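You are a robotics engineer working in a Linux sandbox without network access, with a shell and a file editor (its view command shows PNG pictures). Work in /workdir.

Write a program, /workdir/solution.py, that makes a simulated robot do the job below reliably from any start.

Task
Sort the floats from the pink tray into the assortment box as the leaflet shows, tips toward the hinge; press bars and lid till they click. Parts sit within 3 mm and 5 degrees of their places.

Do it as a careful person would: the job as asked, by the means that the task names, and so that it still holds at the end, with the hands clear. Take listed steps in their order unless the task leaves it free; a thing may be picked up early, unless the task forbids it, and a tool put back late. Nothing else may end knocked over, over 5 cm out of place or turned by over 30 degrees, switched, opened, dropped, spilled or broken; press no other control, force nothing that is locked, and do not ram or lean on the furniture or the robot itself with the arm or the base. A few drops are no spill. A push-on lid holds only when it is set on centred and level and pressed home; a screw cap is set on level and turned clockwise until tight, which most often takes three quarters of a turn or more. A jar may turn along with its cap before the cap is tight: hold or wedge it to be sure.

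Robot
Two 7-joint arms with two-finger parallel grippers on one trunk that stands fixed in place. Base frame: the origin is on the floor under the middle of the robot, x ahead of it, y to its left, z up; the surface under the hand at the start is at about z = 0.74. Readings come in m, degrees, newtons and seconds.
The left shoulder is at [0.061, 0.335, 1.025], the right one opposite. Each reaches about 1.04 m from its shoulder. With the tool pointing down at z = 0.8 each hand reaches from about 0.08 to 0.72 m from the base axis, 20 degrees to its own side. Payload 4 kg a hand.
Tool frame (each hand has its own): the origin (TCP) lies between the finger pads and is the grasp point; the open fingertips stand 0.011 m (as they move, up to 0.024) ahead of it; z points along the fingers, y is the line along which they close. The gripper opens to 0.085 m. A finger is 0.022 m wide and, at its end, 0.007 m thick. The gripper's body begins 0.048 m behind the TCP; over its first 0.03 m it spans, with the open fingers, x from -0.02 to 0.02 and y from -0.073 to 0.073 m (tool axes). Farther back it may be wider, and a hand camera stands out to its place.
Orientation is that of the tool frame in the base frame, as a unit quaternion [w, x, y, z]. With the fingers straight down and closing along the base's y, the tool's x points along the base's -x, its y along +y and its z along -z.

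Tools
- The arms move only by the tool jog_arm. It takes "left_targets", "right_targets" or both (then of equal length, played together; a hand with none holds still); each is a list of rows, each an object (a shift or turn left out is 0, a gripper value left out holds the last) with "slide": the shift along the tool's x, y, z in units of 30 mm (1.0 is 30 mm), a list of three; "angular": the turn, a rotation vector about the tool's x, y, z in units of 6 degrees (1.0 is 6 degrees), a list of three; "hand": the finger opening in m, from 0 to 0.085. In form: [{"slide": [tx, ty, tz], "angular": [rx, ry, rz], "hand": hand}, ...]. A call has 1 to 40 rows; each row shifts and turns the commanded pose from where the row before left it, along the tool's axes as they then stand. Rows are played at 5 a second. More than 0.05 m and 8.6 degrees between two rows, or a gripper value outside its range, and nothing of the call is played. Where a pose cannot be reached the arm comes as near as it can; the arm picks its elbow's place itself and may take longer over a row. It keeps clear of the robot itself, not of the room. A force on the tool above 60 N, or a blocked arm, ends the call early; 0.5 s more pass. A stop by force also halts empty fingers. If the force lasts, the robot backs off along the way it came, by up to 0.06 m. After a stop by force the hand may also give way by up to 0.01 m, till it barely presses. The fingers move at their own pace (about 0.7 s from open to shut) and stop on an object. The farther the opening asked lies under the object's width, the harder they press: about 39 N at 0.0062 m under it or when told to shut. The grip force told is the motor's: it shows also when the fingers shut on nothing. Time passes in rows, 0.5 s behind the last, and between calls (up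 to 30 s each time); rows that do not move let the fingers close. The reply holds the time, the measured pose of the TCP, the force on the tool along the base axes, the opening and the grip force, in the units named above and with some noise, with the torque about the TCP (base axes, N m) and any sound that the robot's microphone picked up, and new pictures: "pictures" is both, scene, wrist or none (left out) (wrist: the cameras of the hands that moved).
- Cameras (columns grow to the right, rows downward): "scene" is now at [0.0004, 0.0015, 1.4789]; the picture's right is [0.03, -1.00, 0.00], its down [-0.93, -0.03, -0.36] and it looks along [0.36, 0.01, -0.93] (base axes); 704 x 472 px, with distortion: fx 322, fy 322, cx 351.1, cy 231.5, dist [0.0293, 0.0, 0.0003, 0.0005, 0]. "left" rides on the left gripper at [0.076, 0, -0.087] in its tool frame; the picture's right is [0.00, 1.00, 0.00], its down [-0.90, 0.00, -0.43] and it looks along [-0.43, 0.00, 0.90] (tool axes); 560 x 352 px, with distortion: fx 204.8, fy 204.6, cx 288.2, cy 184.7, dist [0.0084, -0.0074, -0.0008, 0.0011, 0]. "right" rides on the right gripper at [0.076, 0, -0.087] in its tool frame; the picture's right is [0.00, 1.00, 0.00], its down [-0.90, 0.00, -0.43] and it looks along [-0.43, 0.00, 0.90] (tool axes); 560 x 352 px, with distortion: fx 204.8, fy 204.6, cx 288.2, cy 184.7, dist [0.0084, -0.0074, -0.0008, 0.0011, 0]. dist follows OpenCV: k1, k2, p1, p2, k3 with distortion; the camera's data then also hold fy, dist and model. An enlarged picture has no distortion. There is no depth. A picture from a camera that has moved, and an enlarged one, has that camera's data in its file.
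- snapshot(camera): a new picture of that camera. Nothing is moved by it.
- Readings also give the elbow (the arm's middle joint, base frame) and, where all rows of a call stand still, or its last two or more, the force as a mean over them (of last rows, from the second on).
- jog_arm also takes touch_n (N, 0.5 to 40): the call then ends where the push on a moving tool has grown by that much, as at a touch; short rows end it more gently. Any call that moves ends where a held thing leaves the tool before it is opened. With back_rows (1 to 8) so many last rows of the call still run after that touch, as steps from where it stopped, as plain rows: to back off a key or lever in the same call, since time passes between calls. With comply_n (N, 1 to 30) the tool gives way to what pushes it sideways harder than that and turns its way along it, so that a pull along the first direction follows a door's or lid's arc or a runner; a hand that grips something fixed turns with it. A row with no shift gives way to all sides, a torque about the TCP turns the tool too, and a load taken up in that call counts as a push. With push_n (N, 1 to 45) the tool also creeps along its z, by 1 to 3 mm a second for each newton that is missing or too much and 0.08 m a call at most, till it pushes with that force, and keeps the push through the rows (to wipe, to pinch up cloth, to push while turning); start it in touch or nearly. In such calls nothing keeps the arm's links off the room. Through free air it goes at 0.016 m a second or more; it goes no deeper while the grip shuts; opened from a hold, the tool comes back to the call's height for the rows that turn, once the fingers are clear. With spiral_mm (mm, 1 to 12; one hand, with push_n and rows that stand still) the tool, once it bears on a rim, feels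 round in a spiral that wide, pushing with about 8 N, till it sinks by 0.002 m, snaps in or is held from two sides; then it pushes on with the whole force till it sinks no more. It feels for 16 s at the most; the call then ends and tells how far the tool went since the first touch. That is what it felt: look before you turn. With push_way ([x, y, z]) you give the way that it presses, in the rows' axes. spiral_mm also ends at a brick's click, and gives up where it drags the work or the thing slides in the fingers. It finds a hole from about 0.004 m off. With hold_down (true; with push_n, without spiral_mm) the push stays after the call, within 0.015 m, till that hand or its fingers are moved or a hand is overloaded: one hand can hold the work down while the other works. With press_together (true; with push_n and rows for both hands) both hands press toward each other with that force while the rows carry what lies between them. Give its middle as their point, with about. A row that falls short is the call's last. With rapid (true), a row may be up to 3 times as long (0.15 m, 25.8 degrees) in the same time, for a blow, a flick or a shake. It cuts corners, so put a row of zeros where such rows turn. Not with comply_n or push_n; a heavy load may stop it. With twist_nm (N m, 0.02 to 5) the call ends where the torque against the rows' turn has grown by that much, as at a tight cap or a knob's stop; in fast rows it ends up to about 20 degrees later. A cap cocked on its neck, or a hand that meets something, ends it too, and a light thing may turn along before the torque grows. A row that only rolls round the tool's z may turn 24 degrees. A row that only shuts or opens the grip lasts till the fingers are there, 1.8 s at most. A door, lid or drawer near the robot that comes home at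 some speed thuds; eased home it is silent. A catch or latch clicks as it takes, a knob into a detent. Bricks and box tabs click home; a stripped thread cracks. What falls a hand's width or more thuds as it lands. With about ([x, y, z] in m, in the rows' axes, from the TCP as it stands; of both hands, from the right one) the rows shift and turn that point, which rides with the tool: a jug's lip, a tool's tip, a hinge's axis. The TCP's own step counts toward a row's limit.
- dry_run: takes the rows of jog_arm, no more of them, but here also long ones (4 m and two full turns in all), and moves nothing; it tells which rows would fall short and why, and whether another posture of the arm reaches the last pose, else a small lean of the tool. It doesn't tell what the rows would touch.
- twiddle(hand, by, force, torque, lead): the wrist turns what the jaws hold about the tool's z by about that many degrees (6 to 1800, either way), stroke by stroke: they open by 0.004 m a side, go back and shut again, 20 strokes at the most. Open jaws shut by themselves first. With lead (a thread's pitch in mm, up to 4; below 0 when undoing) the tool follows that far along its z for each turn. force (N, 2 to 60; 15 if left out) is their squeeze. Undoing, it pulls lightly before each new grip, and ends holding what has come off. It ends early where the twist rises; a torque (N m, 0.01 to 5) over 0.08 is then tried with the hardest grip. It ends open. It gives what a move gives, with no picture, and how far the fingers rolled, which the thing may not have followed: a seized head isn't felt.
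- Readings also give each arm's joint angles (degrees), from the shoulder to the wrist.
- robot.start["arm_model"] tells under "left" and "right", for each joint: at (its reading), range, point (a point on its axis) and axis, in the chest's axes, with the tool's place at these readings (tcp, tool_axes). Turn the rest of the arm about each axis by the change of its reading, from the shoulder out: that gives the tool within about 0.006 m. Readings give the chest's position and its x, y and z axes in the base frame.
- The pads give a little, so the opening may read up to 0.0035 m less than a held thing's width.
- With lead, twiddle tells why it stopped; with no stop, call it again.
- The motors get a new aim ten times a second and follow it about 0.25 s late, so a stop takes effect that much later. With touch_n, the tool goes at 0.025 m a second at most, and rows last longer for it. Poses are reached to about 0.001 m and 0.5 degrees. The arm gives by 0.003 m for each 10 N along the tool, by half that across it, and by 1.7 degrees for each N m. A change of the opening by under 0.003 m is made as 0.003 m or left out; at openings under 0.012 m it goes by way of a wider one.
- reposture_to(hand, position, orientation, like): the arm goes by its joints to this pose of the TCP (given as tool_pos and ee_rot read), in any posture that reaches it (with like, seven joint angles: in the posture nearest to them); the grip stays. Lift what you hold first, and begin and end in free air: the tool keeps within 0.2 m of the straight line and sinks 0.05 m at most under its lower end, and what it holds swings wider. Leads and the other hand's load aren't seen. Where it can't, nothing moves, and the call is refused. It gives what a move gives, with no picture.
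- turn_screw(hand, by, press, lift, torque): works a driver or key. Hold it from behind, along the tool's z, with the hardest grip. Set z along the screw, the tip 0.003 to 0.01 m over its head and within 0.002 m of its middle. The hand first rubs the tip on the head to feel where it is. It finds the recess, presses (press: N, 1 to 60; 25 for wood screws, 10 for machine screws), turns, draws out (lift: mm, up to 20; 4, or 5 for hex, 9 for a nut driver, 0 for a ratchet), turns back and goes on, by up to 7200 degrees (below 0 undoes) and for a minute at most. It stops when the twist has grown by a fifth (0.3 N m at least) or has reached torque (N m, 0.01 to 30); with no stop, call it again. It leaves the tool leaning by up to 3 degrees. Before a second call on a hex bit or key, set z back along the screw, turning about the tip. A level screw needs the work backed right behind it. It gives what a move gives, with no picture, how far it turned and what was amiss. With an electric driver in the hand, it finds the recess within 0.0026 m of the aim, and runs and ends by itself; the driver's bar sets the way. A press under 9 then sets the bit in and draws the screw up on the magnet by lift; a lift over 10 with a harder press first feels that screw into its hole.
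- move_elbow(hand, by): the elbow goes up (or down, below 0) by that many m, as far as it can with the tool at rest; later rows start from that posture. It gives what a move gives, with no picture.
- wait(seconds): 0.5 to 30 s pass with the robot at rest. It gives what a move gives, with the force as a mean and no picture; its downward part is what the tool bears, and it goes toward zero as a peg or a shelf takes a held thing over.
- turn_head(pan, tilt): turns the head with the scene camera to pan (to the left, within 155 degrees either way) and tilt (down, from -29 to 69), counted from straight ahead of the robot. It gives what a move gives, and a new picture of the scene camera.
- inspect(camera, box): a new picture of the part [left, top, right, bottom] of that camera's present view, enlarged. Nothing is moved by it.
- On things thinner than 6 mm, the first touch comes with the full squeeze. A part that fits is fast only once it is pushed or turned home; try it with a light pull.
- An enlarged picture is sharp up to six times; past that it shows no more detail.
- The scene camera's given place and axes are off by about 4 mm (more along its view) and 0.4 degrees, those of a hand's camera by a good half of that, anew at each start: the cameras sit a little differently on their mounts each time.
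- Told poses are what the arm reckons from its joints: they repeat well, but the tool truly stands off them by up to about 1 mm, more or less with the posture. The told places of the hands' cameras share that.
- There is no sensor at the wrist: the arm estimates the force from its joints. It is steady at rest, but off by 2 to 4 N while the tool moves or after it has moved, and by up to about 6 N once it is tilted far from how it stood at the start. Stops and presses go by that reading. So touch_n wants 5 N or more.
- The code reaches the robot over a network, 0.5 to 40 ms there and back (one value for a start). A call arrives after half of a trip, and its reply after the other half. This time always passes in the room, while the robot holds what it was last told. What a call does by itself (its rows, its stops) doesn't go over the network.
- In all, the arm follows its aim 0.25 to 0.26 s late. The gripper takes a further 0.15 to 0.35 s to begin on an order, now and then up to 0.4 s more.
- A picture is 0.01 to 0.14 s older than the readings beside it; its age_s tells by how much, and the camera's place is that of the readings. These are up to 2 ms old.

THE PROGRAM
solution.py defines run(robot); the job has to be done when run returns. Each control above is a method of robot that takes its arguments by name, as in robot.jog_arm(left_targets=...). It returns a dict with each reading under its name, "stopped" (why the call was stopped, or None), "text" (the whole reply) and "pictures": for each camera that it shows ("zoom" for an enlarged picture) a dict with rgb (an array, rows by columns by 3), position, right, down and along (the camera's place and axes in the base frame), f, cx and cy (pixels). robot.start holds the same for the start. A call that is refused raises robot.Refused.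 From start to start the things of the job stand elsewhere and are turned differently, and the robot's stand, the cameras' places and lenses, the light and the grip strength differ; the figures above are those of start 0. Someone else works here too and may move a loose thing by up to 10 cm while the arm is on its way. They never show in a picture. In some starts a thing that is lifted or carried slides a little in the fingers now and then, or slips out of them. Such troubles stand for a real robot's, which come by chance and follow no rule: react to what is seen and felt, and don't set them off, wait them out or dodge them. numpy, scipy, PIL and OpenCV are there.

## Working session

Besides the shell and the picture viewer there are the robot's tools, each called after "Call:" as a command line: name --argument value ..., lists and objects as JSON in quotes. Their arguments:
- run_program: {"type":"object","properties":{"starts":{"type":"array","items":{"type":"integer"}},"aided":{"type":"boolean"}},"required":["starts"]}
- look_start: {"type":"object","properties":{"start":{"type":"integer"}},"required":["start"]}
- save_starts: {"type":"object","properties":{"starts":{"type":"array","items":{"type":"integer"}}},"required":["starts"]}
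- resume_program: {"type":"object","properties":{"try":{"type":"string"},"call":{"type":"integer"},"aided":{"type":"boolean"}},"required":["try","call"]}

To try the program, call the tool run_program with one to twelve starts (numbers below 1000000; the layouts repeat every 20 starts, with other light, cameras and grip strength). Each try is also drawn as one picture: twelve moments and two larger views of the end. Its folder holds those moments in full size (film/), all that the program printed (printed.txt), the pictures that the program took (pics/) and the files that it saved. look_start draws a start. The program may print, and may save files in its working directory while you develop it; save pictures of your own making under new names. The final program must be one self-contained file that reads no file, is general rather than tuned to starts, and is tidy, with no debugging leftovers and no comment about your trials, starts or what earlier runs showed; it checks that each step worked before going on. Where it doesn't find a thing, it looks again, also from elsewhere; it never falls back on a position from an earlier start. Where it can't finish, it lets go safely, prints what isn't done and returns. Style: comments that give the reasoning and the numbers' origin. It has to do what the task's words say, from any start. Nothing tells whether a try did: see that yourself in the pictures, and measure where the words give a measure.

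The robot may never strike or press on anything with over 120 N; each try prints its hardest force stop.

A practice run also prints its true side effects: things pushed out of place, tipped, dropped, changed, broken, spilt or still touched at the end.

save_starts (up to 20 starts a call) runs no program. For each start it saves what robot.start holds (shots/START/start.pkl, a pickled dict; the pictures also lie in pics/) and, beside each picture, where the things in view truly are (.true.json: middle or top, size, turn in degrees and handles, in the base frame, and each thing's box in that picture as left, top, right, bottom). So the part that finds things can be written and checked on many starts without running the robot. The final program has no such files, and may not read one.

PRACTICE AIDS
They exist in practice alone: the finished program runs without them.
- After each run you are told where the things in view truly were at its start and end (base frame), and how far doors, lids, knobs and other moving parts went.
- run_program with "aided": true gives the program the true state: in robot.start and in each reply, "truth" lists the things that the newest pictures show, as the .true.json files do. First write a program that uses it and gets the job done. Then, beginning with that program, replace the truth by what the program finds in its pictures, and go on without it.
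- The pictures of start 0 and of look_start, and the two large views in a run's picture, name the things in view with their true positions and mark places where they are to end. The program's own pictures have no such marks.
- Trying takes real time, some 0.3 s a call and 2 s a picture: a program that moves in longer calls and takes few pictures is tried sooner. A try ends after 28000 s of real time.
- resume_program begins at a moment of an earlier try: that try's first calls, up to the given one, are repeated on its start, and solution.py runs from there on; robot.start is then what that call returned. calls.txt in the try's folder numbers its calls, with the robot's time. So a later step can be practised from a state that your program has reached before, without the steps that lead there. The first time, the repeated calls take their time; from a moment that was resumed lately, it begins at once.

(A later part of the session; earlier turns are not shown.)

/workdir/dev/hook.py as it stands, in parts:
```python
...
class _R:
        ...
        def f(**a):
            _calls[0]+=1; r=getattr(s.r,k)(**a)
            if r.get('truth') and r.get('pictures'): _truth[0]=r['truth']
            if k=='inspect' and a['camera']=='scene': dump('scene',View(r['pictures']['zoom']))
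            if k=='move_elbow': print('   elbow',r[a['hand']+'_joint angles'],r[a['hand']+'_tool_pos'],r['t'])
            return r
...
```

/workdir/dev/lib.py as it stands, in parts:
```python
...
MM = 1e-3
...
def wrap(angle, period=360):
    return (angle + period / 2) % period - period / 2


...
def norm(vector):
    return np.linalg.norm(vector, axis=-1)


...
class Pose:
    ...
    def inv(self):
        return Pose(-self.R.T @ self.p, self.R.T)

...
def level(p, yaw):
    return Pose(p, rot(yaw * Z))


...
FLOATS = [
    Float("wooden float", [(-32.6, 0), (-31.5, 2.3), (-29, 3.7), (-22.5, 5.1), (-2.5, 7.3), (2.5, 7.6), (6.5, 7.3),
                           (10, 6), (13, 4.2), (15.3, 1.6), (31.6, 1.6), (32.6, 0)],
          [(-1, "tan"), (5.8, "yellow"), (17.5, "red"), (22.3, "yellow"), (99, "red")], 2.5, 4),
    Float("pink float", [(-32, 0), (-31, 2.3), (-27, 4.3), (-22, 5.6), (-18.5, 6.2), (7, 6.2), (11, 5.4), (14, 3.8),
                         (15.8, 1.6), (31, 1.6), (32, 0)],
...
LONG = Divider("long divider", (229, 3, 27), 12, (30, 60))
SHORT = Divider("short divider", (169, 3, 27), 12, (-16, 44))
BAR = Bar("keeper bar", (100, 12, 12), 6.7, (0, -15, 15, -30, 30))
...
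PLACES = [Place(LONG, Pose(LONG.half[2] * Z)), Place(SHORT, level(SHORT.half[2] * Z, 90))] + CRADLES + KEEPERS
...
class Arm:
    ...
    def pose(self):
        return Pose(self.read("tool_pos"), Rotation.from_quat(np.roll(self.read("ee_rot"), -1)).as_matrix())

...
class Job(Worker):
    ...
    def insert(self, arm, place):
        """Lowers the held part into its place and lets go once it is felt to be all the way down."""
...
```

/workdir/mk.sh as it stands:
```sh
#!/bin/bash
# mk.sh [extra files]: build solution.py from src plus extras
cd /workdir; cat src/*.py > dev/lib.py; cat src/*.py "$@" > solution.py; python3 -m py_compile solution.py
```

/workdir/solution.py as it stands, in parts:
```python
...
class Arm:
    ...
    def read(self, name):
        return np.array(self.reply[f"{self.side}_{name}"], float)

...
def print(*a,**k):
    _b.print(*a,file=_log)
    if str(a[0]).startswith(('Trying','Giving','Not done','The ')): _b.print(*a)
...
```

View /workdir/runs/034_start104/film.png

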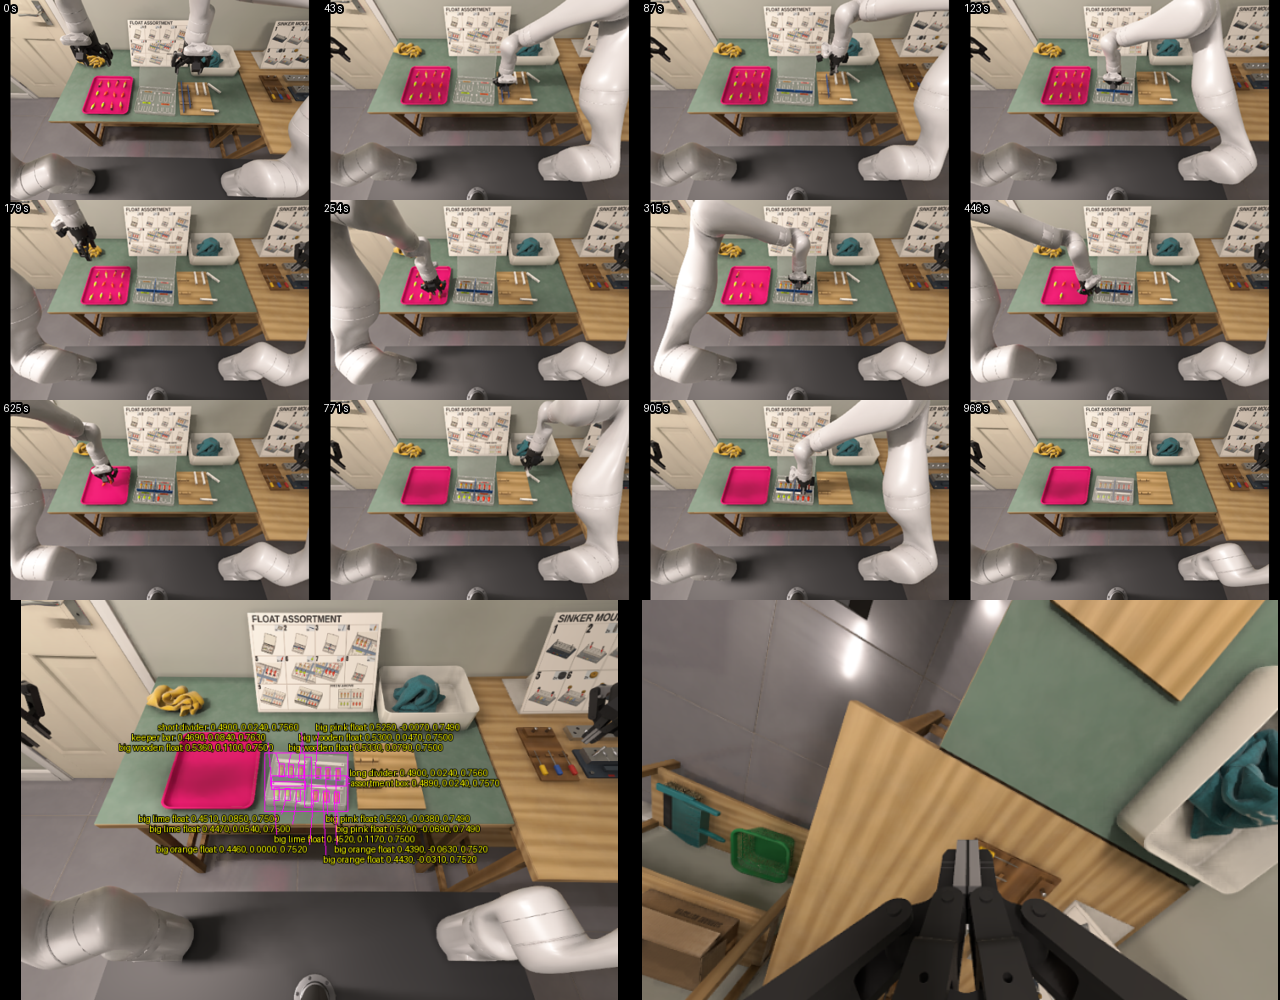

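```bash
cd /workdir; cp -r src old/src_1810; python3 - <<'EOF'
p='src/10_geometry.py'
s=open(p).read()
doc='''"""Fills the float assortment box as its leaflet shows, and shuts it.

The order is the leaflet's: long divider, short divider, three floats each of wood, pink, lime and orange
with their tips toward the hinge, four keeper bars, lid. The head finds things roughly; a hand's camera
measures each part again before it is taken, and both part and box again before it is set down. Each step
is checked by the fingers' gap, by touch, by a click or by a picture, and is repeated if it failed.

Lengths are in metres and angles in degrees, unless told otherwise.
"""

'''
if not s.startswith('"""'):
    open(p,'w').write(doc+s)
EOF
./mk.sh; wc solution.py; python3 -m pyflakes solution.py 2>&1 | head; awk 'length>120' solution.py; grep -n -i -E "truth|open\(|pickle|imwrite|debug|start [0-9]|trial run" solution.py; cat sm.py | head -60; cat oc.sh; ls runs/034_start104 | head -20
```

```text
 1788 12008 92576 solution.py
python3.13: No module named pyflakes
import sys,re,glob,numpy as np
# one line per run: per step calls / touches / box shift seen
for r in sorted(glob.glob('runs/'+sys.argv[1]+'*')):
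    t=open(r+'/log.txt').read(); out=[]; last=None; parts=re.split(r'^(?===)',t,flags=re.M)
    for p in parts[1:]:
        h=p.split('\n')[0].split(); n=h[2] if h[1]=='install' else h[1][:3]
        ins=p.split('- insert')[-1] if '- insert' in p else ''
        k=len(re.findall(r'\): touch',ins)); s=n+(':t%d'%k if k>(2 if 'press' in p else 1) else '')
        for m in re.finditer(r'fit_box box \((\S+) (\S+) \S+\|\S+ \S+ (\S+)\) (\S+)',p):
            b=np.array(m.groups(),float)
            if b[3]<1.5: continue
            if last is not None and (np.hypot(*(b-last)[:2])>2.2 or abs(b-last)[2]>.7): s+='[box%.0fmm,%.1f]'%(np.hypot(*(b-last)[:2]),(b-last)[2])
            last=b
        for w,c in (('put_back','P'),('hand_over','H'),('draw_tray','D'),('_scene','s'),('left the tool','DROP'),('Trying','!')):
            if w in p: s+=c
        for m in re.finditer(r'change \((.*?)\|(.*?)\)',p):
            a=np.array((m.group(1)+' '+m.group(2)).split(),float)
            if abs(a[0])>1.5 or abs(a[4])>2: s+='{slid %.1f p%.1f}'%(a[0],a[4])
        out.append(s)
    print(r[5:],' '.join(out))
for r in runs/$1*; do echo -n "$r"; grep "== install\|chk orange" $r/log.txt | sed -n '/orange/,$p' | tr -d '()' | sed 's/|/ /g' | awk '/==/{printf "\n  %s: ", $3; next}{printf "[%s %s %s] ", $4,$5,$9}'; echo; done
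calls.txt
end.pkl
film
film.png
log.txt
pics
printed.txt
solution.py
v001_calibrate.pkl
v002_calibrate.pkl
v003_scene.pkl
v004_scene.pkl
v005_scene.pkl
v006_view_box.pkl
v007_view_box.pkl
v008_peer.pkl
v009_pick.pkl
v010_insert.pkl
v011_measure_load.pkl
v012_peer.pkl
```

```bash
cd /workdir; python3 - <<'EOF'
import ast,re,collections
s=open('solution.py').read()
t=ast.parse(s)
words=collections.Counter(re.findall(r'[A-Za-z_]\w*',re.sub(r'#.*|"""[\s\S]*?"""','',s)))
for n in ast.walk(t):
    name=None
    if isinstance(n,(ast.FunctionDef,ast.ClassDef)): name=n.name
    elif isinstance(n,ast.Name) and isinstance(n.ctx,ast.Store): name=n.id
    elif isinstance(n,ast.Attribute) and isinstance(n.ctx,ast.Store): name=n.attr
    elif isinstance(n,ast.alias): name=(n.asname or n.name)
    elif isinstance(n,ast.arg): name=n.arg
    if name and words[name]<2: print('unused',name,n.lineno)
EOF
md5sum solution.py
```

```text
unused __call__ 59
unused __matmul__ 62
unused __add__ 170
unused __getitem__ 174
7ee4a2f136070f16bdff54ffa3fde4e8  solution.py
```

Call:
run_program --starts '[200,201,202,203,204,205,206,207,208,209]'

```text
start 200: the program ran to its end; ended at 1130 s after 653 calls; force stops 0; side effects: none; picture: runs/035_start200/film.png
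truly, at the start (base frame, m): assortment box middle [0.377, 0.094, 0.757], turned -88.0 degrees; big wooden float middle [0.523, 0.283, 0.751], turned -7.0 degrees; big wooden float middle [0.523, 0.393, 0.751], turned 13.0 degrees; big wooden float middle [0.35, 0.283, 0.751], turned -169.0 degrees; big pink float middle [0.523, 0.338, 0.75], turned 170.0 degrees; big pink float middle [0.523, 0.448, 0.75], turned -7.0 degrees; big pink float middle [0.351, 0.338, 0.75], turned 7.0 degrees; big lime float middle [0.437, 0.448, 0.751], turned 177.0 degrees; big lime float middle [0.352, 0.393, 0.751], turned 178.0 degrees; big lime float middle [0.35, 0.448, 0.751], turned -16.0 degrees; big orange float middle [0.435, 0.393, 0.753], turned -3.0 degrees; big orange float middle [0.435, 0.283, 0.753], turned -13.0 degrees; big orange float middle [0.435, 0.337, 0.753], turned 14.0 degrees; long divider middle [0.422, -0.095, 0.761], turned 0.0 degrees; short divider middle [0.422, -0.135, 0.761], turned 0.0 degrees; keeper bar middle [0.4, -0.334, 0.746], turned -176.0 degrees
truly, at the end (base frame, m): assortment box middle [0.381, 0.098, 0.757], turned -87.0 degrees; big wooden float middle [0.418, 0.157, 0.75], turned 4.0 degrees; big wooden float middle [0.416, 0.188, 0.75], turned 2.0 degrees; big wooden float middle [0.419, 0.126, 0.75], turned 3.0 degrees; big pink float middle [0.421, 0.073, 0.749], turned 3.0 degrees; big pink float middle [0.422, 0.041, 0.749], turned 3.0 degrees; big pink float middle [0.424, 0.009, 0.749], turned 2.0 degrees; big lime float middle [0.335, 0.153, 0.75], turned 4.0 degrees; big lime float middle [0.335, 0.124, 0.75], turned 5.0 degrees; big lime float middle [0.332, 0.186, 0.75], turned 3.0 degrees; big orange float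 middle [0.34, 0.069, 0.752], turned 3.0 degrees; big orange float middle [0.341, 0.036, 0.752], turned 3.0 degrees; big orange float middle [0.344, 0.007, 0.752], turned 4.0 degrees; long divider middle [0.382, 0.098, 0.756], turned 93.0 degrees; short divider middle [0.382, 0.097, 0.756], turned 3.0 degrees; keeper bar middle [0.359, 0.038, 0.763], turned -87.0 degrees
Trying again: the keeper bar is no longer where it was.
The box is filled and shut.

start 201: the program ran to its end; ended at 993 s after 583 calls; force stops 0; side effects: none; picture: runs/035_start201/film.png
truly, at the start (base frame, m): assortment box middle [0.488, 0.04, 0.757], turned -82.0 degrees; big wooden float middle [0.623, 0.232, 0.751], turned -7.0 degrees; big wooden float middle [0.623, 0.343, 0.751], turned 13.0 degrees; big wooden float middle [0.451, 0.232, 0.751], turned -169.0 degrees; big pink float middle [0.623, 0.288, 0.75], turned 170.0 degrees; big pink float middle [0.623, 0.397, 0.75], turned -7.0 degrees; big pink float middle [0.451, 0.288, 0.75], turned 7.0 degrees; big lime float middle [0.538, 0.397, 0.751], turned 177.0 degrees; big lime float middle [0.452, 0.342, 0.751], turned 178.0 degrees; big lime float middle [0.45, 0.398, 0.751], turned -16.0 degrees; big orange float middle [0.535, 0.343, 0.753], turned -3.0 degrees; big orange float middle [0.535, 0.233, 0.753], turned -13.0 degrees; big orange float middle [0.535, 0.287, 0.753], turned 14.0 degrees; long divider middle [0.518, -0.147, 0.761], turned 1.0 degrees; short divider middle [0.519, -0.187, 0.761], turned 1.0 degrees; keeper bar middle [0.454, -0.248, 0.754], turned 1.0 degrees
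truly, at the end (base frame, m): assortment box middle [0.493, 0.045, 0.757], turned -83.0 degrees; big wooden float middle [0.525, 0.108, 0.75], turned 8.0 degrees; big wooden float middle [0.52, 0.139, 0.75], turned 6.0 degrees; big wooden float middle [0.528, 0.076, 0.75], turned 7.0 degrees; big pink float middle [0.533, 0.023, 0.749], turned 7.0 degrees; big pink float middle [0.537, -0.008, 0.749], turned 7.0 degrees; big pink float middle [0.541, -0.04, 0.749], turned 7.0 degrees; big lime float middle [0.446, 0.066, 0.75], turned 8.0 degrees; big lime float middle [0.442, 0.097, 0.75], turned 7.0 degrees; big lime float middle [0.438, 0.129, 0.75], turned 7.0 degrees; big orange float middle [0.454, 0.014, 0.752], turned 4.0 degrees; big orange float middle [0.461, -0.049, 0.752], turned 6.0 degrees; big orange float middle [0.457, -0.017, 0.752], turned 6.0 degrees; long divider middle [0.493, 0.045, 0.756], turned 97.0 degrees; short divider middle [0.493, 0.046, 0.756], turned 7.0 degrees; keeper bar middle [0.475, -0.016, 0.763], turned 96.0 degrees
Trying again: the keeper bar is no longer where it was.
The box is filled and shut.

start 202: the program ran to its end; ended at 1134 s after 631 calls; force stops 0; side effects: none; picture: runs/035_start202/film.png
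truly, at the start (base frame, m): assortment box middle [0.472, 0.11, 0.757], turned 9.0 degrees; big wooden float middle [0.573, 0.283, 0.751], turned -7.0 degrees; big wooden float middle [0.573, 0.393, 0.751], turned 13.0 degrees; big wooden float middle [0.4, 0.283, 0.751], turned -169.0 degrees; big pink float middle [0.573, 0.338, 0.75], turned 170.0 degrees; big pink float middle [0.573, 0.448, 0.75], turned -7.0 degrees; big pink float middle [0.401, 0.338, 0.75], turned 7.0 degrees; big lime float middle [0.487, 0.448, 0.751], turned 177.0 degrees; big lime float middle [0.402, 0.393, 0.751], turned 178.0 degrees; big lime float middle [0.4, 0.448, 0.751], turned -16.0 degrees; big orange float middle [0.485, 0.393, 0.753], turned -3.0 degrees; big orange float middle [0.485, 0.283, 0.753], turned -13.0 degrees; big orange float middle [0.485, 0.337, 0.753], turned 14.0 degrees; long divider middle [0.472, -0.095, 0.761], turned 0.0 degrees; short divider middle [0.472, -0.135, 0.761], turned 0.0 degrees; keeper bar middle [0.418, -0.394, 0.746], turned 83.0 degrees
truly, at the end (base frame, m): assortment box middle [0.475, 0.114, 0.757], turned 9.0 degrees; big wooden float middle [0.411, 0.144, 0.75], turned 98.0 degrees; big wooden float middle [0.38, 0.138, 0.75], turned 101.0 degrees; big wooden float middle [0.442, 0.148, 0.75], turned 100.0 degrees; big pink float middle [0.496, 0.155, 0.749], turned 100.0 degrees; big pink float middle [0.527, 0.161, 0.749], turned 98.0 degrees; big pink float middle [0.558, 0.165, 0.749], turned 99.0 degrees; big lime float middle [0.424, 0.062, 0.75], turned 99.0 degrees; big lime float middle [0.455, 0.066, 0.75], turned 100.0 degrees; big lime float middle [0.392, 0.056, 0.75], turned 98.0 degrees; big orange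 float middle [0.507, 0.077, 0.752], turned 99.0 degrees; big orange float middle [0.569, 0.086, 0.752], turned 100.0 degrees; big orange float middle [0.538, 0.081, 0.752], turned 100.0 degrees; long divider middle [0.474, 0.114, 0.756], turned 9.0 degrees; short divider middle [0.474, 0.115, 0.756], turned 99.0 degrees; keeper bar middle [0.536, 0.098, 0.763], turned -171.0 degrees
The box is filled and shut.

start 203: the program ran to its end; ended at 1213 s after 714 calls; force stops 0; side effects: none; picture: runs/035_start203/film.png
truly, at the start (base frame, m): assortment box middle [0.392, 0.093, 0.757], turned -86.0 degrees; big wooden float middle [0.523, 0.282, 0.751], turned -7.0 degrees; big wooden float middle [0.523, 0.393, 0.751], turned 13.0 degrees; big wooden float middle [0.351, 0.282, 0.751], turned -169.0 degrees; big pink float middle [0.523, 0.338, 0.75], turned 170.0 degrees; big pink float middle [0.523, 0.447, 0.75], turned -7.0 degrees; big pink float middle [0.351, 0.338, 0.75], turned 7.0 degrees; big lime float middle [0.438, 0.447, 0.751], turned 177.0 degrees; big lime float middle [0.352, 0.392, 0.751], turned 178.0 degrees; big lime float middle [0.35, 0.448, 0.751], turned -16.0 degrees; big orange float middle [0.435, 0.393, 0.753], turned -3.0 degrees; big orange float middle [0.435, 0.283, 0.753], turned -13.0 degrees; big orange float middle [0.435, 0.337, 0.753], turned 14.0 degrees; long divider middle [0.422, -0.095, 0.761], turned 0.0 degrees; short divider middle [0.422, -0.135, 0.761], turned 0.0 degrees; keeper bar middle [0.357, -0.195, 0.754], turned 0.0 degrees
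truly, at the end (base frame, m): assortment box middle [0.397, 0.098, 0.757], turned -87.0 degrees; big wooden float middle [0.432, 0.159, 0.75], turned 3.0 degrees; big wooden float middle [0.432, 0.19, 0.75], turned 2.0 degrees; big wooden float middle [0.435, 0.127, 0.75], turned 3.0 degrees; big pink float middle [0.436, 0.073, 0.749], turned 3.0 degrees; big pink float middle [0.438, 0.041, 0.749], turned 3.0 degrees; big pink float middle [0.439, 0.01, 0.749], turned 3.0 degrees; big lime float middle [0.351, 0.154, 0.75], turned 4.0 degrees; big lime float middle [0.352, 0.122, 0.75], turned 4.0 degrees; big lime float middle [0.349, 0.186, 0.75], turned 5.0 degrees; big orange float middle [0.358, 0.038, 0.752], turned 1.0 degrees; big orange float middle [0.356, 0.069, 0.752], turned 2.0 degrees; big orange float middle [0.359, 0.007, 0.752], turned 4.0 degrees; long divider middle [0.397, 0.098, 0.756], turned -87.0 degrees; short divider middle [0.398, 0.098, 0.756], turned 3.0 degrees; keeper bar middle [0.456, 0.159, 0.763], turned -87.0 degrees
Trying again: the long divider does not go down into its place.
The box is filled and shut.

start 204: the program ran to its end; ended at 932 s after 554 calls; force stops 0; side effects: none; picture: runs/035_start204/film.png
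truly, at the start (base frame, m): assortment box middle [0.483, 0.02, 0.757], turned -94.0 degrees; big wooden float middle [0.623, 0.233, 0.751], turned -7.0 degrees; big wooden float middle [0.623, 0.343, 0.751], turned 13.0 degrees; big wooden float middle [0.45, 0.233, 0.751], turned -169.0 degrees; big pink float middle [0.623, 0.288, 0.75], turned 170.0 degrees; big pink float middle [0.623, 0.398, 0.75], turned -7.0 degrees; big pink float middle [0.451, 0.288, 0.75], turned 7.0 degrees; big lime float middle [0.538, 0.398, 0.751], turned 177.0 degrees; big lime float middle [0.452, 0.343, 0.751], turned 178.0 degrees; big lime float middle [0.45, 0.398, 0.751], turned -16.0 degrees; big orange float middle [0.545, 0.341, 0.753], turned -26.0 degrees; big orange float middle [0.535, 0.233, 0.753], turned -13.0 degrees; big orange float middle [0.535, 0.287, 0.753], turned 14.0 degrees; long divider middle [0.522, -0.145, 0.761], turned 0.0 degrees; short divider middle [0.522, -0.185, 0.761], turned 0.0 degrees; keeper bar middle [0.424, -0.3, 0.754], turned -94.0 degrees
truly, at the end (base frame, m): assortment box middle [0.488, 0.021, 0.757], turned -94.0 degrees; big wooden float middle [0.531, 0.078, 0.75], turned -5.0 degrees; big wooden float middle [0.533, 0.109, 0.75], turned -4.0 degrees; big wooden float middle [0.528, 0.046, 0.75], turned -4.0 degrees; big pink float middle [0.522, -0.039, 0.749], turned -4.0 degrees; big pink float middle [0.524, -0.007, 0.749], turned -3.0 degrees; big pink float middle [0.52, -0.071, 0.749], turned -4.0 degrees; big lime float middle [0.448, 0.082, 0.75], turned -4.0 degrees; big lime float middle [0.446, 0.051, 0.75], turned -3.0 degrees; big lime float middle [0.45, 0.114, 0.75], turned -3.0 degrees; big orange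 float middle [0.445, -0.002, 0.752], turned -2.0 degrees; big orange float middle [0.441, -0.065, 0.752], turned -3.0 degrees; big orange float middle [0.442, -0.034, 0.752], turned -6.0 degrees; long divider middle [0.489, 0.022, 0.756], turned 86.0 degrees; short divider middle [0.489, 0.022, 0.756], turned -4.0 degrees; keeper bar middle [0.546, -0.041, 0.763], turned -94.0 degrees
The box is filled and shut.

start 205: the program ran to its end; ended at 948 s after 575 calls; force stops 0; side effects: none; picture: runs/035_start205/film.png
truly, at the start (base frame, m): assortment box middle [0.433, 0.043, 0.757], turned -91.0 degrees; big wooden float middle [0.572, 0.233, 0.751], turned -5.0 degrees; big wooden float middle [0.569, 0.343, 0.751], turned 14.0 degrees; big wooden float middle [0.399, 0.228, 0.751], turned -168.0 degrees; big pink float middle [0.57, 0.288, 0.75], turned 172.0 degrees; big pink float middle [0.568, 0.398, 0.75], turned -5.0 degrees; big pink float middle [0.399, 0.284, 0.75], turned 8.0 degrees; big lime float middle [0.482, 0.396, 0.751], turned 179.0 degrees; big lime float middle [0.398, 0.339, 0.751], turned 179.0 degrees; big lime float middle [0.395, 0.394, 0.751], turned -14.0 degrees; big orange float middle [0.481, 0.341, 0.753], turned -2.0 degrees; big orange float middle [0.484, 0.231, 0.753], turned -11.0 degrees; big orange float middle [0.483, 0.285, 0.753], turned 16.0 degrees; long divider middle [0.472, -0.145, 0.761], turned 0.0 degrees; short divider middle [0.472, -0.185, 0.761], turned 0.0 degrees; keeper bar middle [0.528, -0.423, 0.746], turned -1.0 degrees
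truly, at the end (base frame, m): assortment box middle [0.436, 0.046, 0.757], turned -91.0 degrees; big wooden float middle [0.476, 0.072, 0.75], turned -1.0 degrees; big wooden float middle [0.476, 0.104, 0.75], turned -1.0 degrees; big wooden float middle [0.477, 0.136, 0.75], turned -1.0 degrees; big pink float middle [0.473, 0.018, 0.749], turned -1.0 degrees; big pink float middle [0.472, -0.014, 0.749], turned -1.0 degrees; big pink float middle [0.472, -0.045, 0.749], turned -1.0 degrees; big lime float middle [0.393, 0.137, 0.75], turned 0.0 degrees; big lime float middle [0.393, 0.104, 0.75], turned -1.0 degrees; big lime float middle [0.392, 0.074, 0.75], turned 0.0 degrees; big orange float middle [0.393, -0.013, 0.752], turned -4.0 degrees; big orange float middle [0.394, 0.02, 0.752], turned 0.0 degrees; big orange float middle [0.393, -0.044, 0.752], turned -4.0 degrees; long divider middle [0.437, 0.046, 0.756], turned 89.0 degrees; short divider middle [0.437, 0.046, 0.756], turned -1.0 degrees; keeper bar middle [0.412, 0.105, 0.763], turned 89.0 degrees
The box is filled and shut.

start 206: the program ran to its end; ended at 1109 s after 631 calls; force stops 0; side effects: none; picture: runs/035_start206/film.png
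truly, at the start (base frame, m): assortment box middle [0.439, 0.011, 0.757], turned -7.0 degrees; big wooden float middle [0.517, 0.226, 0.751], turned -12.0 degrees; big wooden float middle [0.527, 0.336, 0.751], turned 7.0 degrees; big wooden float middle [0.344, 0.243, 0.751], turned -175.0 degrees; big pink float middle [0.521, 0.281, 0.75], turned 165.0 degrees; big pink float middle [0.532, 0.39, 0.75], turned -12.0 degrees; big pink float middle [0.351, 0.298, 0.75], turned 1.0 degrees; big lime float middle [0.447, 0.399, 0.751], turned 172.0 degrees; big lime float middle [0.356, 0.352, 0.751], turned 172.0 degrees; big lime float middle [0.36, 0.407, 0.751], turned -21.0 degrees; big orange float middle [0.439, 0.344, 0.753], turned -9.0 degrees; big orange float middle [0.429, 0.235, 0.753], turned -19.0 degrees; big orange float middle [0.452, 0.282, 0.753], turned -48.0 degrees; long divider middle [0.422, -0.145, 0.761], turned 0.0 degrees; short divider middle [0.422, -0.185, 0.761], turned 0.0 degrees; keeper bar middle [0.519, -0.433, 0.746], turned -32.0 degrees
truly, at the end (base frame, m): assortment box middle [0.444, 0.014, 0.757], turned -7.0 degrees; big wooden float middle [0.422, 0.057, 0.75], turned 84.0 degrees; big wooden float middle [0.36, 0.064, 0.75], turned 82.0 degrees; big wooden float middle [0.389, 0.061, 0.75], turned 84.0 degrees; big pink float middle [0.475, 0.048, 0.749], turned 83.0 degrees; big pink float middle [0.507, 0.044, 0.749], turned 83.0 degrees; big pink float middle [0.538, 0.04, 0.749], turned 82.0 degrees; big lime float middle [0.379, -0.023, 0.75], turned 82.0 degrees; big lime float middle [0.412, -0.026, 0.75], turned 84.0 degrees; big lime float middle [0.349, -0.019, 0.75], turned 83.0 degrees; big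 orange float middle [0.496, -0.034, 0.752], turned 83.0 degrees; big orange float middle [0.527, -0.039, 0.752], turned 85.0 degrees; big orange float middle [0.465, -0.031, 0.752], turned 80.0 degrees; long divider middle [0.443, 0.015, 0.756], turned 173.0 degrees; short divider middle [0.443, 0.015, 0.756], turned 83.0 degrees; keeper bar middle [0.509, 0.069, 0.763], turned -7.0 degrees
The box is filled and shut.

start 207: the program ran to its end; ended at 1091 s after 631 calls; force stops 0; side effects: none; picture: runs/035_start207/film.png
truly, at the start (base frame, m): assortment box middle [0.502, 0.029, 0.757], turned -84.0 degrees; big wooden float middle [0.623, 0.232, 0.751], turned -7.0 degrees; big wooden float middle [0.623, 0.343, 0.751], turned 13.0 degrees; big wooden float middle [0.451, 0.232, 0.751], turned -169.0 degrees; big pink float middle [0.623, 0.288, 0.75], turned 170.0 degrees; big pink float middle [0.623, 0.397, 0.75], turned -7.0 degrees; big pink float middle [0.451, 0.288, 0.75], turned 7.0 degrees; big lime float middle [0.538, 0.397, 0.751], turned 177.0 degrees; big lime float middle [0.452, 0.342, 0.751], turned 178.0 degrees; big lime float middle [0.45, 0.398, 0.751], turned -16.0 degrees; big orange float middle [0.535, 0.343, 0.753], turned -3.0 degrees; big orange float middle [0.535, 0.233, 0.753], turned -13.0 degrees; big orange float middle [0.535, 0.287, 0.753], turned 14.0 degrees; long divider middle [0.522, -0.145, 0.761], turned 0.0 degrees; short divider middle [0.522, -0.185, 0.761], turned 0.0 degrees; keeper bar middle [0.671, -0.33, 0.746], turned 94.0 degrees
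truly, at the end (base frame, m): assortment box middle [0.511, 0.026, 0.757], turned -86.0 degrees; big wooden float middle [0.549, 0.056, 0.75], turned 4.0 degrees; big wooden float middle [0.544, 0.119, 0.75], turned 5.0 degrees; big wooden float middle [0.547, 0.088, 0.75], turned 3.0 degrees; big pink float middle [0.551, 0.002, 0.749], turned 4.0 degrees; big pink float middle [0.552, -0.029, 0.749], turned 4.0 degrees; big pink float middle [0.555, -0.06, 0.749], turned 3.0 degrees; big lime float middle [0.462, 0.083, 0.75], turned 4.0 degrees; big lime float middle [0.464, 0.05, 0.75], turned 3.0 degrees; big lime float middle [0.46, 0.113, 0.75], turned 4.0 degrees; big orange float middle [0.471, -0.003, 0.752], turned 6.0 degrees; big orange float middle [0.474, -0.034, 0.752], turned 4.0 degrees; big orange float middle [0.476, -0.065, 0.752], turned 5.0 degrees; long divider middle [0.512, 0.027, 0.756], turned 94.0 degrees; short divider middle [0.512, 0.026, 0.756], turned 4.0 degrees; keeper bar middle [0.49, -0.034, 0.763], turned -86.0 degrees
Trying again: the keeper bar is no longer where it was.
Trying again: the fingers have not caught the keeper bar.
The box is filled and shut.

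start 208: the program ran to its end; ended at 1099 s after 687 calls; force stops 0; side effects: none; picture: runs/035_start208/film.png
truly, at the start (base frame, m): assortment box middle [0.419, -0.03, 0.757], turned -91.0 degrees; big wooden float middle [0.563, 0.177, 0.751], turned -10.0 degrees; big wooden float middle [0.569, 0.287, 0.751], turned 9.0 degrees; big wooden float middle [0.39, 0.187, 0.751], turned -173.0 degrees; big pink float middle [0.565, 0.232, 0.75], turned 167.0 degrees; big pink float middle [0.572, 0.342, 0.75], turned -10.0 degrees; big pink float middle [0.394, 0.242, 0.75], turned 4.0 degrees; big lime float middle [0.487, 0.347, 0.751], turned 174.0 degrees; big lime float middle [0.398, 0.297, 0.751], turned 174.0 degrees; big lime float middle [0.4, 0.352, 0.751], turned -19.0 degrees; big orange float middle [0.481, 0.292, 0.753], turned -6.0 degrees; big orange float middle [0.475, 0.182, 0.753], turned -16.0 degrees; big orange float middle [0.481, 0.246, 0.753], turned -136.0 degrees; long divider middle [0.472, -0.195, 0.761], turned 0.0 degrees; short divider middle [0.472, -0.235, 0.761], turned 0.0 degrees; keeper bar middle [0.348, -0.262, 0.754], turned -84.0 degrees
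truly, at the end (base frame, m): assortment box middle [0.422, -0.029, 0.757], turned -91.0 degrees; big wooden float middle [0.463, 0.029, 0.75], turned 0.0 degrees; big wooden float middle [0.463, 0.061, 0.75], turned -2.0 degrees; big wooden float middle [0.462, -0.002, 0.75], turned -1.0 degrees; big pink float middle [0.461, -0.057, 0.749], turned 0.0 degrees; big pink float middle [0.46, -0.088, 0.749], turned -1.0 degrees; big pink float middle [0.459, -0.12, 0.749], turned -1.0 degrees; big lime float middle [0.379, 0.03, 0.75], turned 0.0 degrees; big lime float middle [0.38, -0.001, 0.75], turned 0.0 degrees; big lime float middle [0.38, 0.062, 0.75], turned 0.0 degrees; big orange float middle [0.379, -0.086, 0.752], turned -1.0 degrees; big orange float middle [0.381, -0.054, 0.752], turned -2.0 degrees; big orange float middle [0.377, -0.117, 0.752], turned -1.0 degrees; long divider middle [0.423, -0.029, 0.756], turned 89.0 degrees; short divider middle [0.423, -0.029, 0.756], turned -1.0 degrees; keeper bar middle [0.396, -0.087, 0.763], turned -91.0 degrees
Trying again: the short divider does not go down into its place.
The box is filled and shut.

start 209: the program ran to its end; ended at 1095 s after 624 calls; force stops 0; side effects: none; picture: runs/035_start209/film.png
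truly, at the start (base frame, m): assortment box middle [0.477, 0.037, 0.757], turned -87.0 degrees; big wooden float middle [0.614, 0.231, 0.751], turned -8.0 degrees; big wooden float middle [0.616, 0.341, 0.751], turned 12.0 degrees; big wooden float middle [0.441, 0.234, 0.751], turned -170.0 degrees; big pink float middle [0.614, 0.286, 0.75], turned 169.0 degrees; big pink float middle [0.617, 0.396, 0.75], turned -8.0 degrees; big pink float middle [0.443, 0.289, 0.75], turned 6.0 degrees; big lime float middle [0.531, 0.398, 0.751], turned 176.0 degrees; big lime float middle [0.444, 0.344, 0.751], turned 177.0 degrees; big lime float middle [0.444, 0.399, 0.751], turned -17.0 degrees; big orange float middle [0.528, 0.343, 0.753], turned -4.0 degrees; big orange float middle [0.526, 0.233, 0.753], turned -14.0 degrees; big orange float middle [0.527, 0.287, 0.753], turned 13.0 degrees; long divider middle [0.521, -0.14, 0.761], turned 0.0 degrees; short divider middle [0.521, -0.18, 0.761], turned 0.0 degrees; keeper bar middle [0.493, -0.371, 0.746], turned 108.0 degrees
truly, at the end (base frame, m): assortment box middle [0.486, 0.038, 0.757], turned -87.0 degrees; big wooden float middle [0.525, 0.066, 0.75], turned 2.0 degrees; big wooden float middle [0.52, 0.129, 0.75], turned 2.0 degrees; big wooden float middle [0.523, 0.098, 0.75], turned 4.0 degrees; big pink float middle [0.524, 0.012, 0.749], turned 2.0 degrees; big pink float middle [0.525, -0.019, 0.749], turned 2.0 degrees; big pink float middle [0.527, -0.049, 0.749], turned 3.0 degrees; big lime float middle [0.437, 0.126, 0.75], turned 3.0 degrees; big lime float middle [0.441, 0.062, 0.75], turned 3.0 degrees; big lime float middle [0.439, 0.094, 0.75], turned 4.0 degrees; big orange float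 middle [0.447, -0.022, 0.752], turned 3.0 degrees; big orange float middle [0.445, 0.009, 0.752], turned 3.0 degrees; big orange float middle [0.447, -0.054, 0.752], turned 6.0 degrees; long divider middle [0.486, 0.037, 0.756], turned 93.0 degrees; short divider middle [0.486, 0.037, 0.756], turned 3.0 degrees; keeper bar middle [0.545, 0.099, 0.763], turned -87.0 degrees
The box is filled and shut.
```

```bash
cd /workdir; md5sum solution.py; ls runs/035_start200 runs/035_start200/film; ls runs/035_start200/pics | tail -4; cat runs/035_start200/printed.txt | cut -c1-300; tail -25 runs/035_start200/calls.txt | cut -c1-220; grep -il "click\|snap" runs/035_start200/*.txt
```

```text
7ee4a2f136070f16bdff54ffa3fde4e8  solution.py
runs/035_start200:
calls.txt
film
film.png
pics
printed.txt
solution.py

runs/035_start200/film:
00_0s.png
01_45s.png
02_93s.png
03_134s.png
04_195s.png
05_281s.png
06_398s.png
07_551s.png
08_767s.png
09_902s.png
10_1015s.png
11_1130s.png
696_zoom.json
696_zoom.png
704_zoom.json
704_zoom.png
Trying again: the keeper bar is no longer where it was.
The box is filled and shut.
629 1075.0 s jog_arm
630 1083.5 s jog_arm
631 1086.5 s jog_arm
632 1089.6 s jog_arm
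633 1090.7 s jog_arm
634 1092.4 s jog_arm
635 1096.1 s jog_arm
636 1097.8 s jog_arm
637 1099.5 s jog_arm
638 1100.5 s jog_arm
639 1101.4 s jog_arm
640 1107.1 s jog_arm
641 1108.1 s jog_arm
642 1109.0 s jog_arm
643 1109.0 s inspect
644 1110.0 s move_elbow
645 1112.1 s jog_arm
646 1115.0 s jog_arm
647 1117.7 s jog_arm
648 1119.5 s jog_arm
649 1120.6 s move_elbow
650 1122.7 s jog_arm
651 1122.7 s inspect
652 1123.7 s move_elbow
653 1130.4 s jog_arm
```

```bash
cd /workdir; mkdir -p val; cat > val/035.txt <<'EOF'
200 381 98 -87 | 418 157 4, 416 188 2, 419 126 3 | 421 73 3, 422 41 3, 424 9 2 | 335 153 4, 335 124 5, 332 186 3 | 340 69 3, 341 36 3, 344 7 4 | 382 98 93 | 382 97 3 | 359 38 -87
201 493 45 -83 | 525 108 8, 520 139 6, 528 76 7 | 533 23 7, 537 -8 7, 541 -40 7 | 446 66 8, 442 97 7, 438 129 7 | 454 14 4, 461 -49 6, 457 -17 6 | 493 45 97 | 493 46 7 | 475 -16 96
202 475 114 9 | 411 144 98, 380 138 101, 442 148 100 | 496 155 100, 527 161 98, 558 165 99 | 424 62 99, 455 66 100, 392 56 98 | 507 77 99, 569 86 100, 538 81 100 | 474 114 9 | 474 115 99 | 536 98 -171
203 397 98 -87 | 432 159 3, 432 190 2, 435 127 3 | 436 73 3, 438 41 3, 439 10 3 | 351 154 4, 352 122 4, 349 186 5 | 358 38 1, 356 69 2, 359 7 4 | 397 98 -87 | 398 98 3 | 456 159 -87
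204 488 21 -94 | 531 78 -5, 533 109 -4, 528 46 -4 | 522 -39 -4, 524 -7 -3, 520 -71 -4 | 448 82 -4, 446 51 -3, 450 114 -3 | 445 -2 -2, 441 -65 -3, 442 -34 -6 | 489 22 86 | 489 22 -4 | 546 -41 -94
205 436 46 -91 | 476 72 -1, 476 104 -1, 477 136 -1 | 473 18 -1, 472 -14 -1, 472 -45 -1 | 393 137 0, 393 104 -1, 392 74 0 | 393 -13 -4, 394 20 0, 393 -44 -4 | 437 46 89 | 437 46 -1 | 412 105 89
206 444 14 -7 | 422 57 84, 360 64 82, 389 61 84 | 475 48 83, 507 44 83, 538 40 82 | 379 -23 82, 412 -26 84, 349 -19 83 | 496 -34 83, 527 -39 85, 465 -31 80 | 443 15 173 | 443 15 83 | 509 69 -7
207 511 26 -86 | 549 56 4, 544 119 5, 547 88 3 | 551 2 4, 552 -29 4, 555 -60 3 | 462 83 4, 464 50 3, 460 113 4 | 471 -3 6, 474 -34 4, 476 -65 5 | 512 27 94 | 512 26 4 | 490 -34 -86
208 422 -29 -91 | 463 29 0, 463 61 -2, 462 -2 -1 | 461 -57 0, 460 -88 -1, 459 -120 -1 | 379 30 0, 380 -1 0, 380 62 0 | 379 -86 -1, 381 -54 -2, 377 -117 -1 | 423 -29 89 | 423 -29 -1 | 396 -87 -91
209 486 38 -87 | 525 66 2, 520 129 2, 523 98 4 | 524 12 2, 525 -19 2, 527 -49 3 | 437 126 3, 441 62 3, 439 94 4 | 447 -22 3, 445 9 3, 447 -54 6 | 486 37 93 | 486 37 3 | 545 99 -87
EOF
cat > val/m.py <<'EOF'
import sys; sys.path.insert(0,'dev')
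from lib import *
for line in open(sys.argv[1]):
    g=line.split('|'); n,x,y,a=map(float,g[0].split()); box=level((x*MM,y*MM,0),a); out=[]; W=[0,0]
    for part,grp in zip(FLOATS+[LONG,SHORT,BAR],g[1:]):
        used=[]; es=[]
        for it in grp.split(','):
            x,y,a=map(float,it.split()); p=box.inv()@level((x*MM,y*MM,0),a)
            pl=min((q for q in PLACES if q.part is part),key=lambda q:norm((q.pose.p-p.p)[:2]))
            assert not any(pl is u for u in used); used.append(pl)
            es.append((norm((pl.pose.p-p.p)[:2])/MM, abs(wrap(p.yaw-pl.pose.yaw,360 if part in FLOATS else 180)), *((p.p-pl.pose.p)[:2]/MM)))
        e=np.array(es); k=e[:,0].argmax()
        out.append('%s %.1f(%+.1f,%+.1f)/%.0f'%(part.name[:4],e[k,0],e[k,2],e[k,3],e[:,1].max())); W=np.maximum(W,e[:,:2].max(0))
    print(int(n),'worst %.1f mm %.0f deg |'%tuple(W),' '.join(out))
EOF
python3 val/m.py val/035.txt
python3 - <<'EOF'
import cv2,glob,numpy as np
ims=[]
for r in sorted(glob.glob('/workdir/runs/035_*')):
    im=cv2.imread(sorted(glob.glob(r+'/film/*'))[-1]); h,w=im.shape[:2]
    c=cv2.resize(im[int(h*.17):int(h*.7),int(w*.15):int(w*.85)],(640,325)); cv2.putText(c,r[-3:],(5,25),0,.8,(0,255,255),2); ims.append(c)
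cv2.imwrite('/workdir/val/035_end.png',np.vstack([np.hstack(ims[i:i+2]) for i in range(0,10,2)]))
EOF
```

```text
200 worst 2.2 mm 2 deg | wood 2.2(+1.7,+1.5)/1 pink 1.5(+1.4,+0.5)/1 lime 1.8(-1.6,-0.8)/2 oran 1.6(+1.6,-0.2)/1 long 1.0(+0.1,+1.0)/0 shor 1.4(+1.1,+0.9)/0 keep 0.6(+0.5,+0.3)/0
201 worst 1.3 mm 3 deg | wood 1.3(-0.4,+1.2)/1 pink 0.8(-0.0,-0.8)/0 lime 0.6(+0.4,-0.5)/1 oran 1.1(-1.1,-0.3)/3 long 0.0(+0.0,+0.0)/0 shor 1.0(-1.0,+0.1)/0 keep 0.2(+0.1,+0.2)/1
202 worst 1.7 mm 2 deg | wood 1.5(-0.3,+1.4)/2 pink 0.7(+0.4,-0.6)/1 lime 1.4(-1.3,-0.5)/1 oran 1.7(-0.9,+1.5)/1 long 1.0(-1.0,+0.2)/0 shor 1.4(-0.8,+1.1)/0 keep 0.5(-0.5,+0.1)/0
203 worst 1.6 mm 2 deg | wood 1.6(-0.3,+1.6)/1 pink 0.8(+0.8,+0.2)/0 lime 0.8(-0.1,+0.8)/2 oran 1.0(-0.4,+0.9)/2 long 0.0(+0.0,+0.0)/0 shor 1.0(+0.1,+1.0)/0 keep 1.1(+0.4,+1.1)/0
204 worst 2.2 mm 2 deg | wood 1.8(-1.6,+0.7)/1 pink 1.3(-1.3,+0.1)/1 lime 0.7(-0.4,-0.6)/1 oran 2.2(-0.7,+2.1)/2 long 1.4(-1.1,+0.9)/0 shor 1.4(-1.1,+0.9)/0 keep 1.2(-0.4,+1.1)/0
205 worst 1.9 mm 3 deg | wood 1.5(-1.0,+1.2)/0 pink 1.3(+1.1,-0.8)/0 lime 1.0(+1.0,-0.2)/1 oran 1.9(+1.0,+1.6)/3 long 1.0(-0.0,+1.0)/0 shor 1.0(-0.0,+1.0)/0 keep 0.5(-0.3,+0.4)/0
206 worst 2.7 mm 3 deg | wood 2.7(-2.1,+1.7)/1 pink 0.7(+0.6,-0.3)/1 lime 1.9(-1.8,-0.8)/1 oran 1.9(-0.8,+1.7)/3 long 1.4(-1.1,+0.9)/0 shor 1.4(-1.1,+0.9)/0 keep 1.5(-0.4,+1.5)/0
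207 worst 2.3 mm 2 deg | wood 2.3(-1.1,+2.0)/1 pink 0.9(-0.5,-0.7)/1 lime 2.3(-2.0,-1.1)/1 oran 2.3(-1.4,+1.8)/2 long 1.4(-0.9,+1.1)/0 shor 1.0(+0.1,+1.0)/0 keep 0.3(+0.1,+0.3)/0
208 worst 2.7 mm 1 deg | wood 1.8(-0.5,+1.8)/1 pink 1.8(+0.6,+1.7)/1 lime 1.4(-0.5,+1.3)/1 oran 2.7(-1.0,+2.5)/1 long 1.0(-0.0,+1.0)/0 shor 1.0(-0.0,+1.0)/0 keep 0.5(+0.2,+0.5)/0
209 worst 2.4 mm 3 deg | wood 2.4(+0.8,+2.2)/1 pink 2.0(+0.7,-1.8)/1 lime 0.9(-0.7,-0.5)/1 oran 1.0(-0.4,+0.9)/3 long 1.0(+1.0,-0.1)/0 shor 1.0(+1.0,-0.1)/0 keep 1.1(+0.4,+1.1)/0
```

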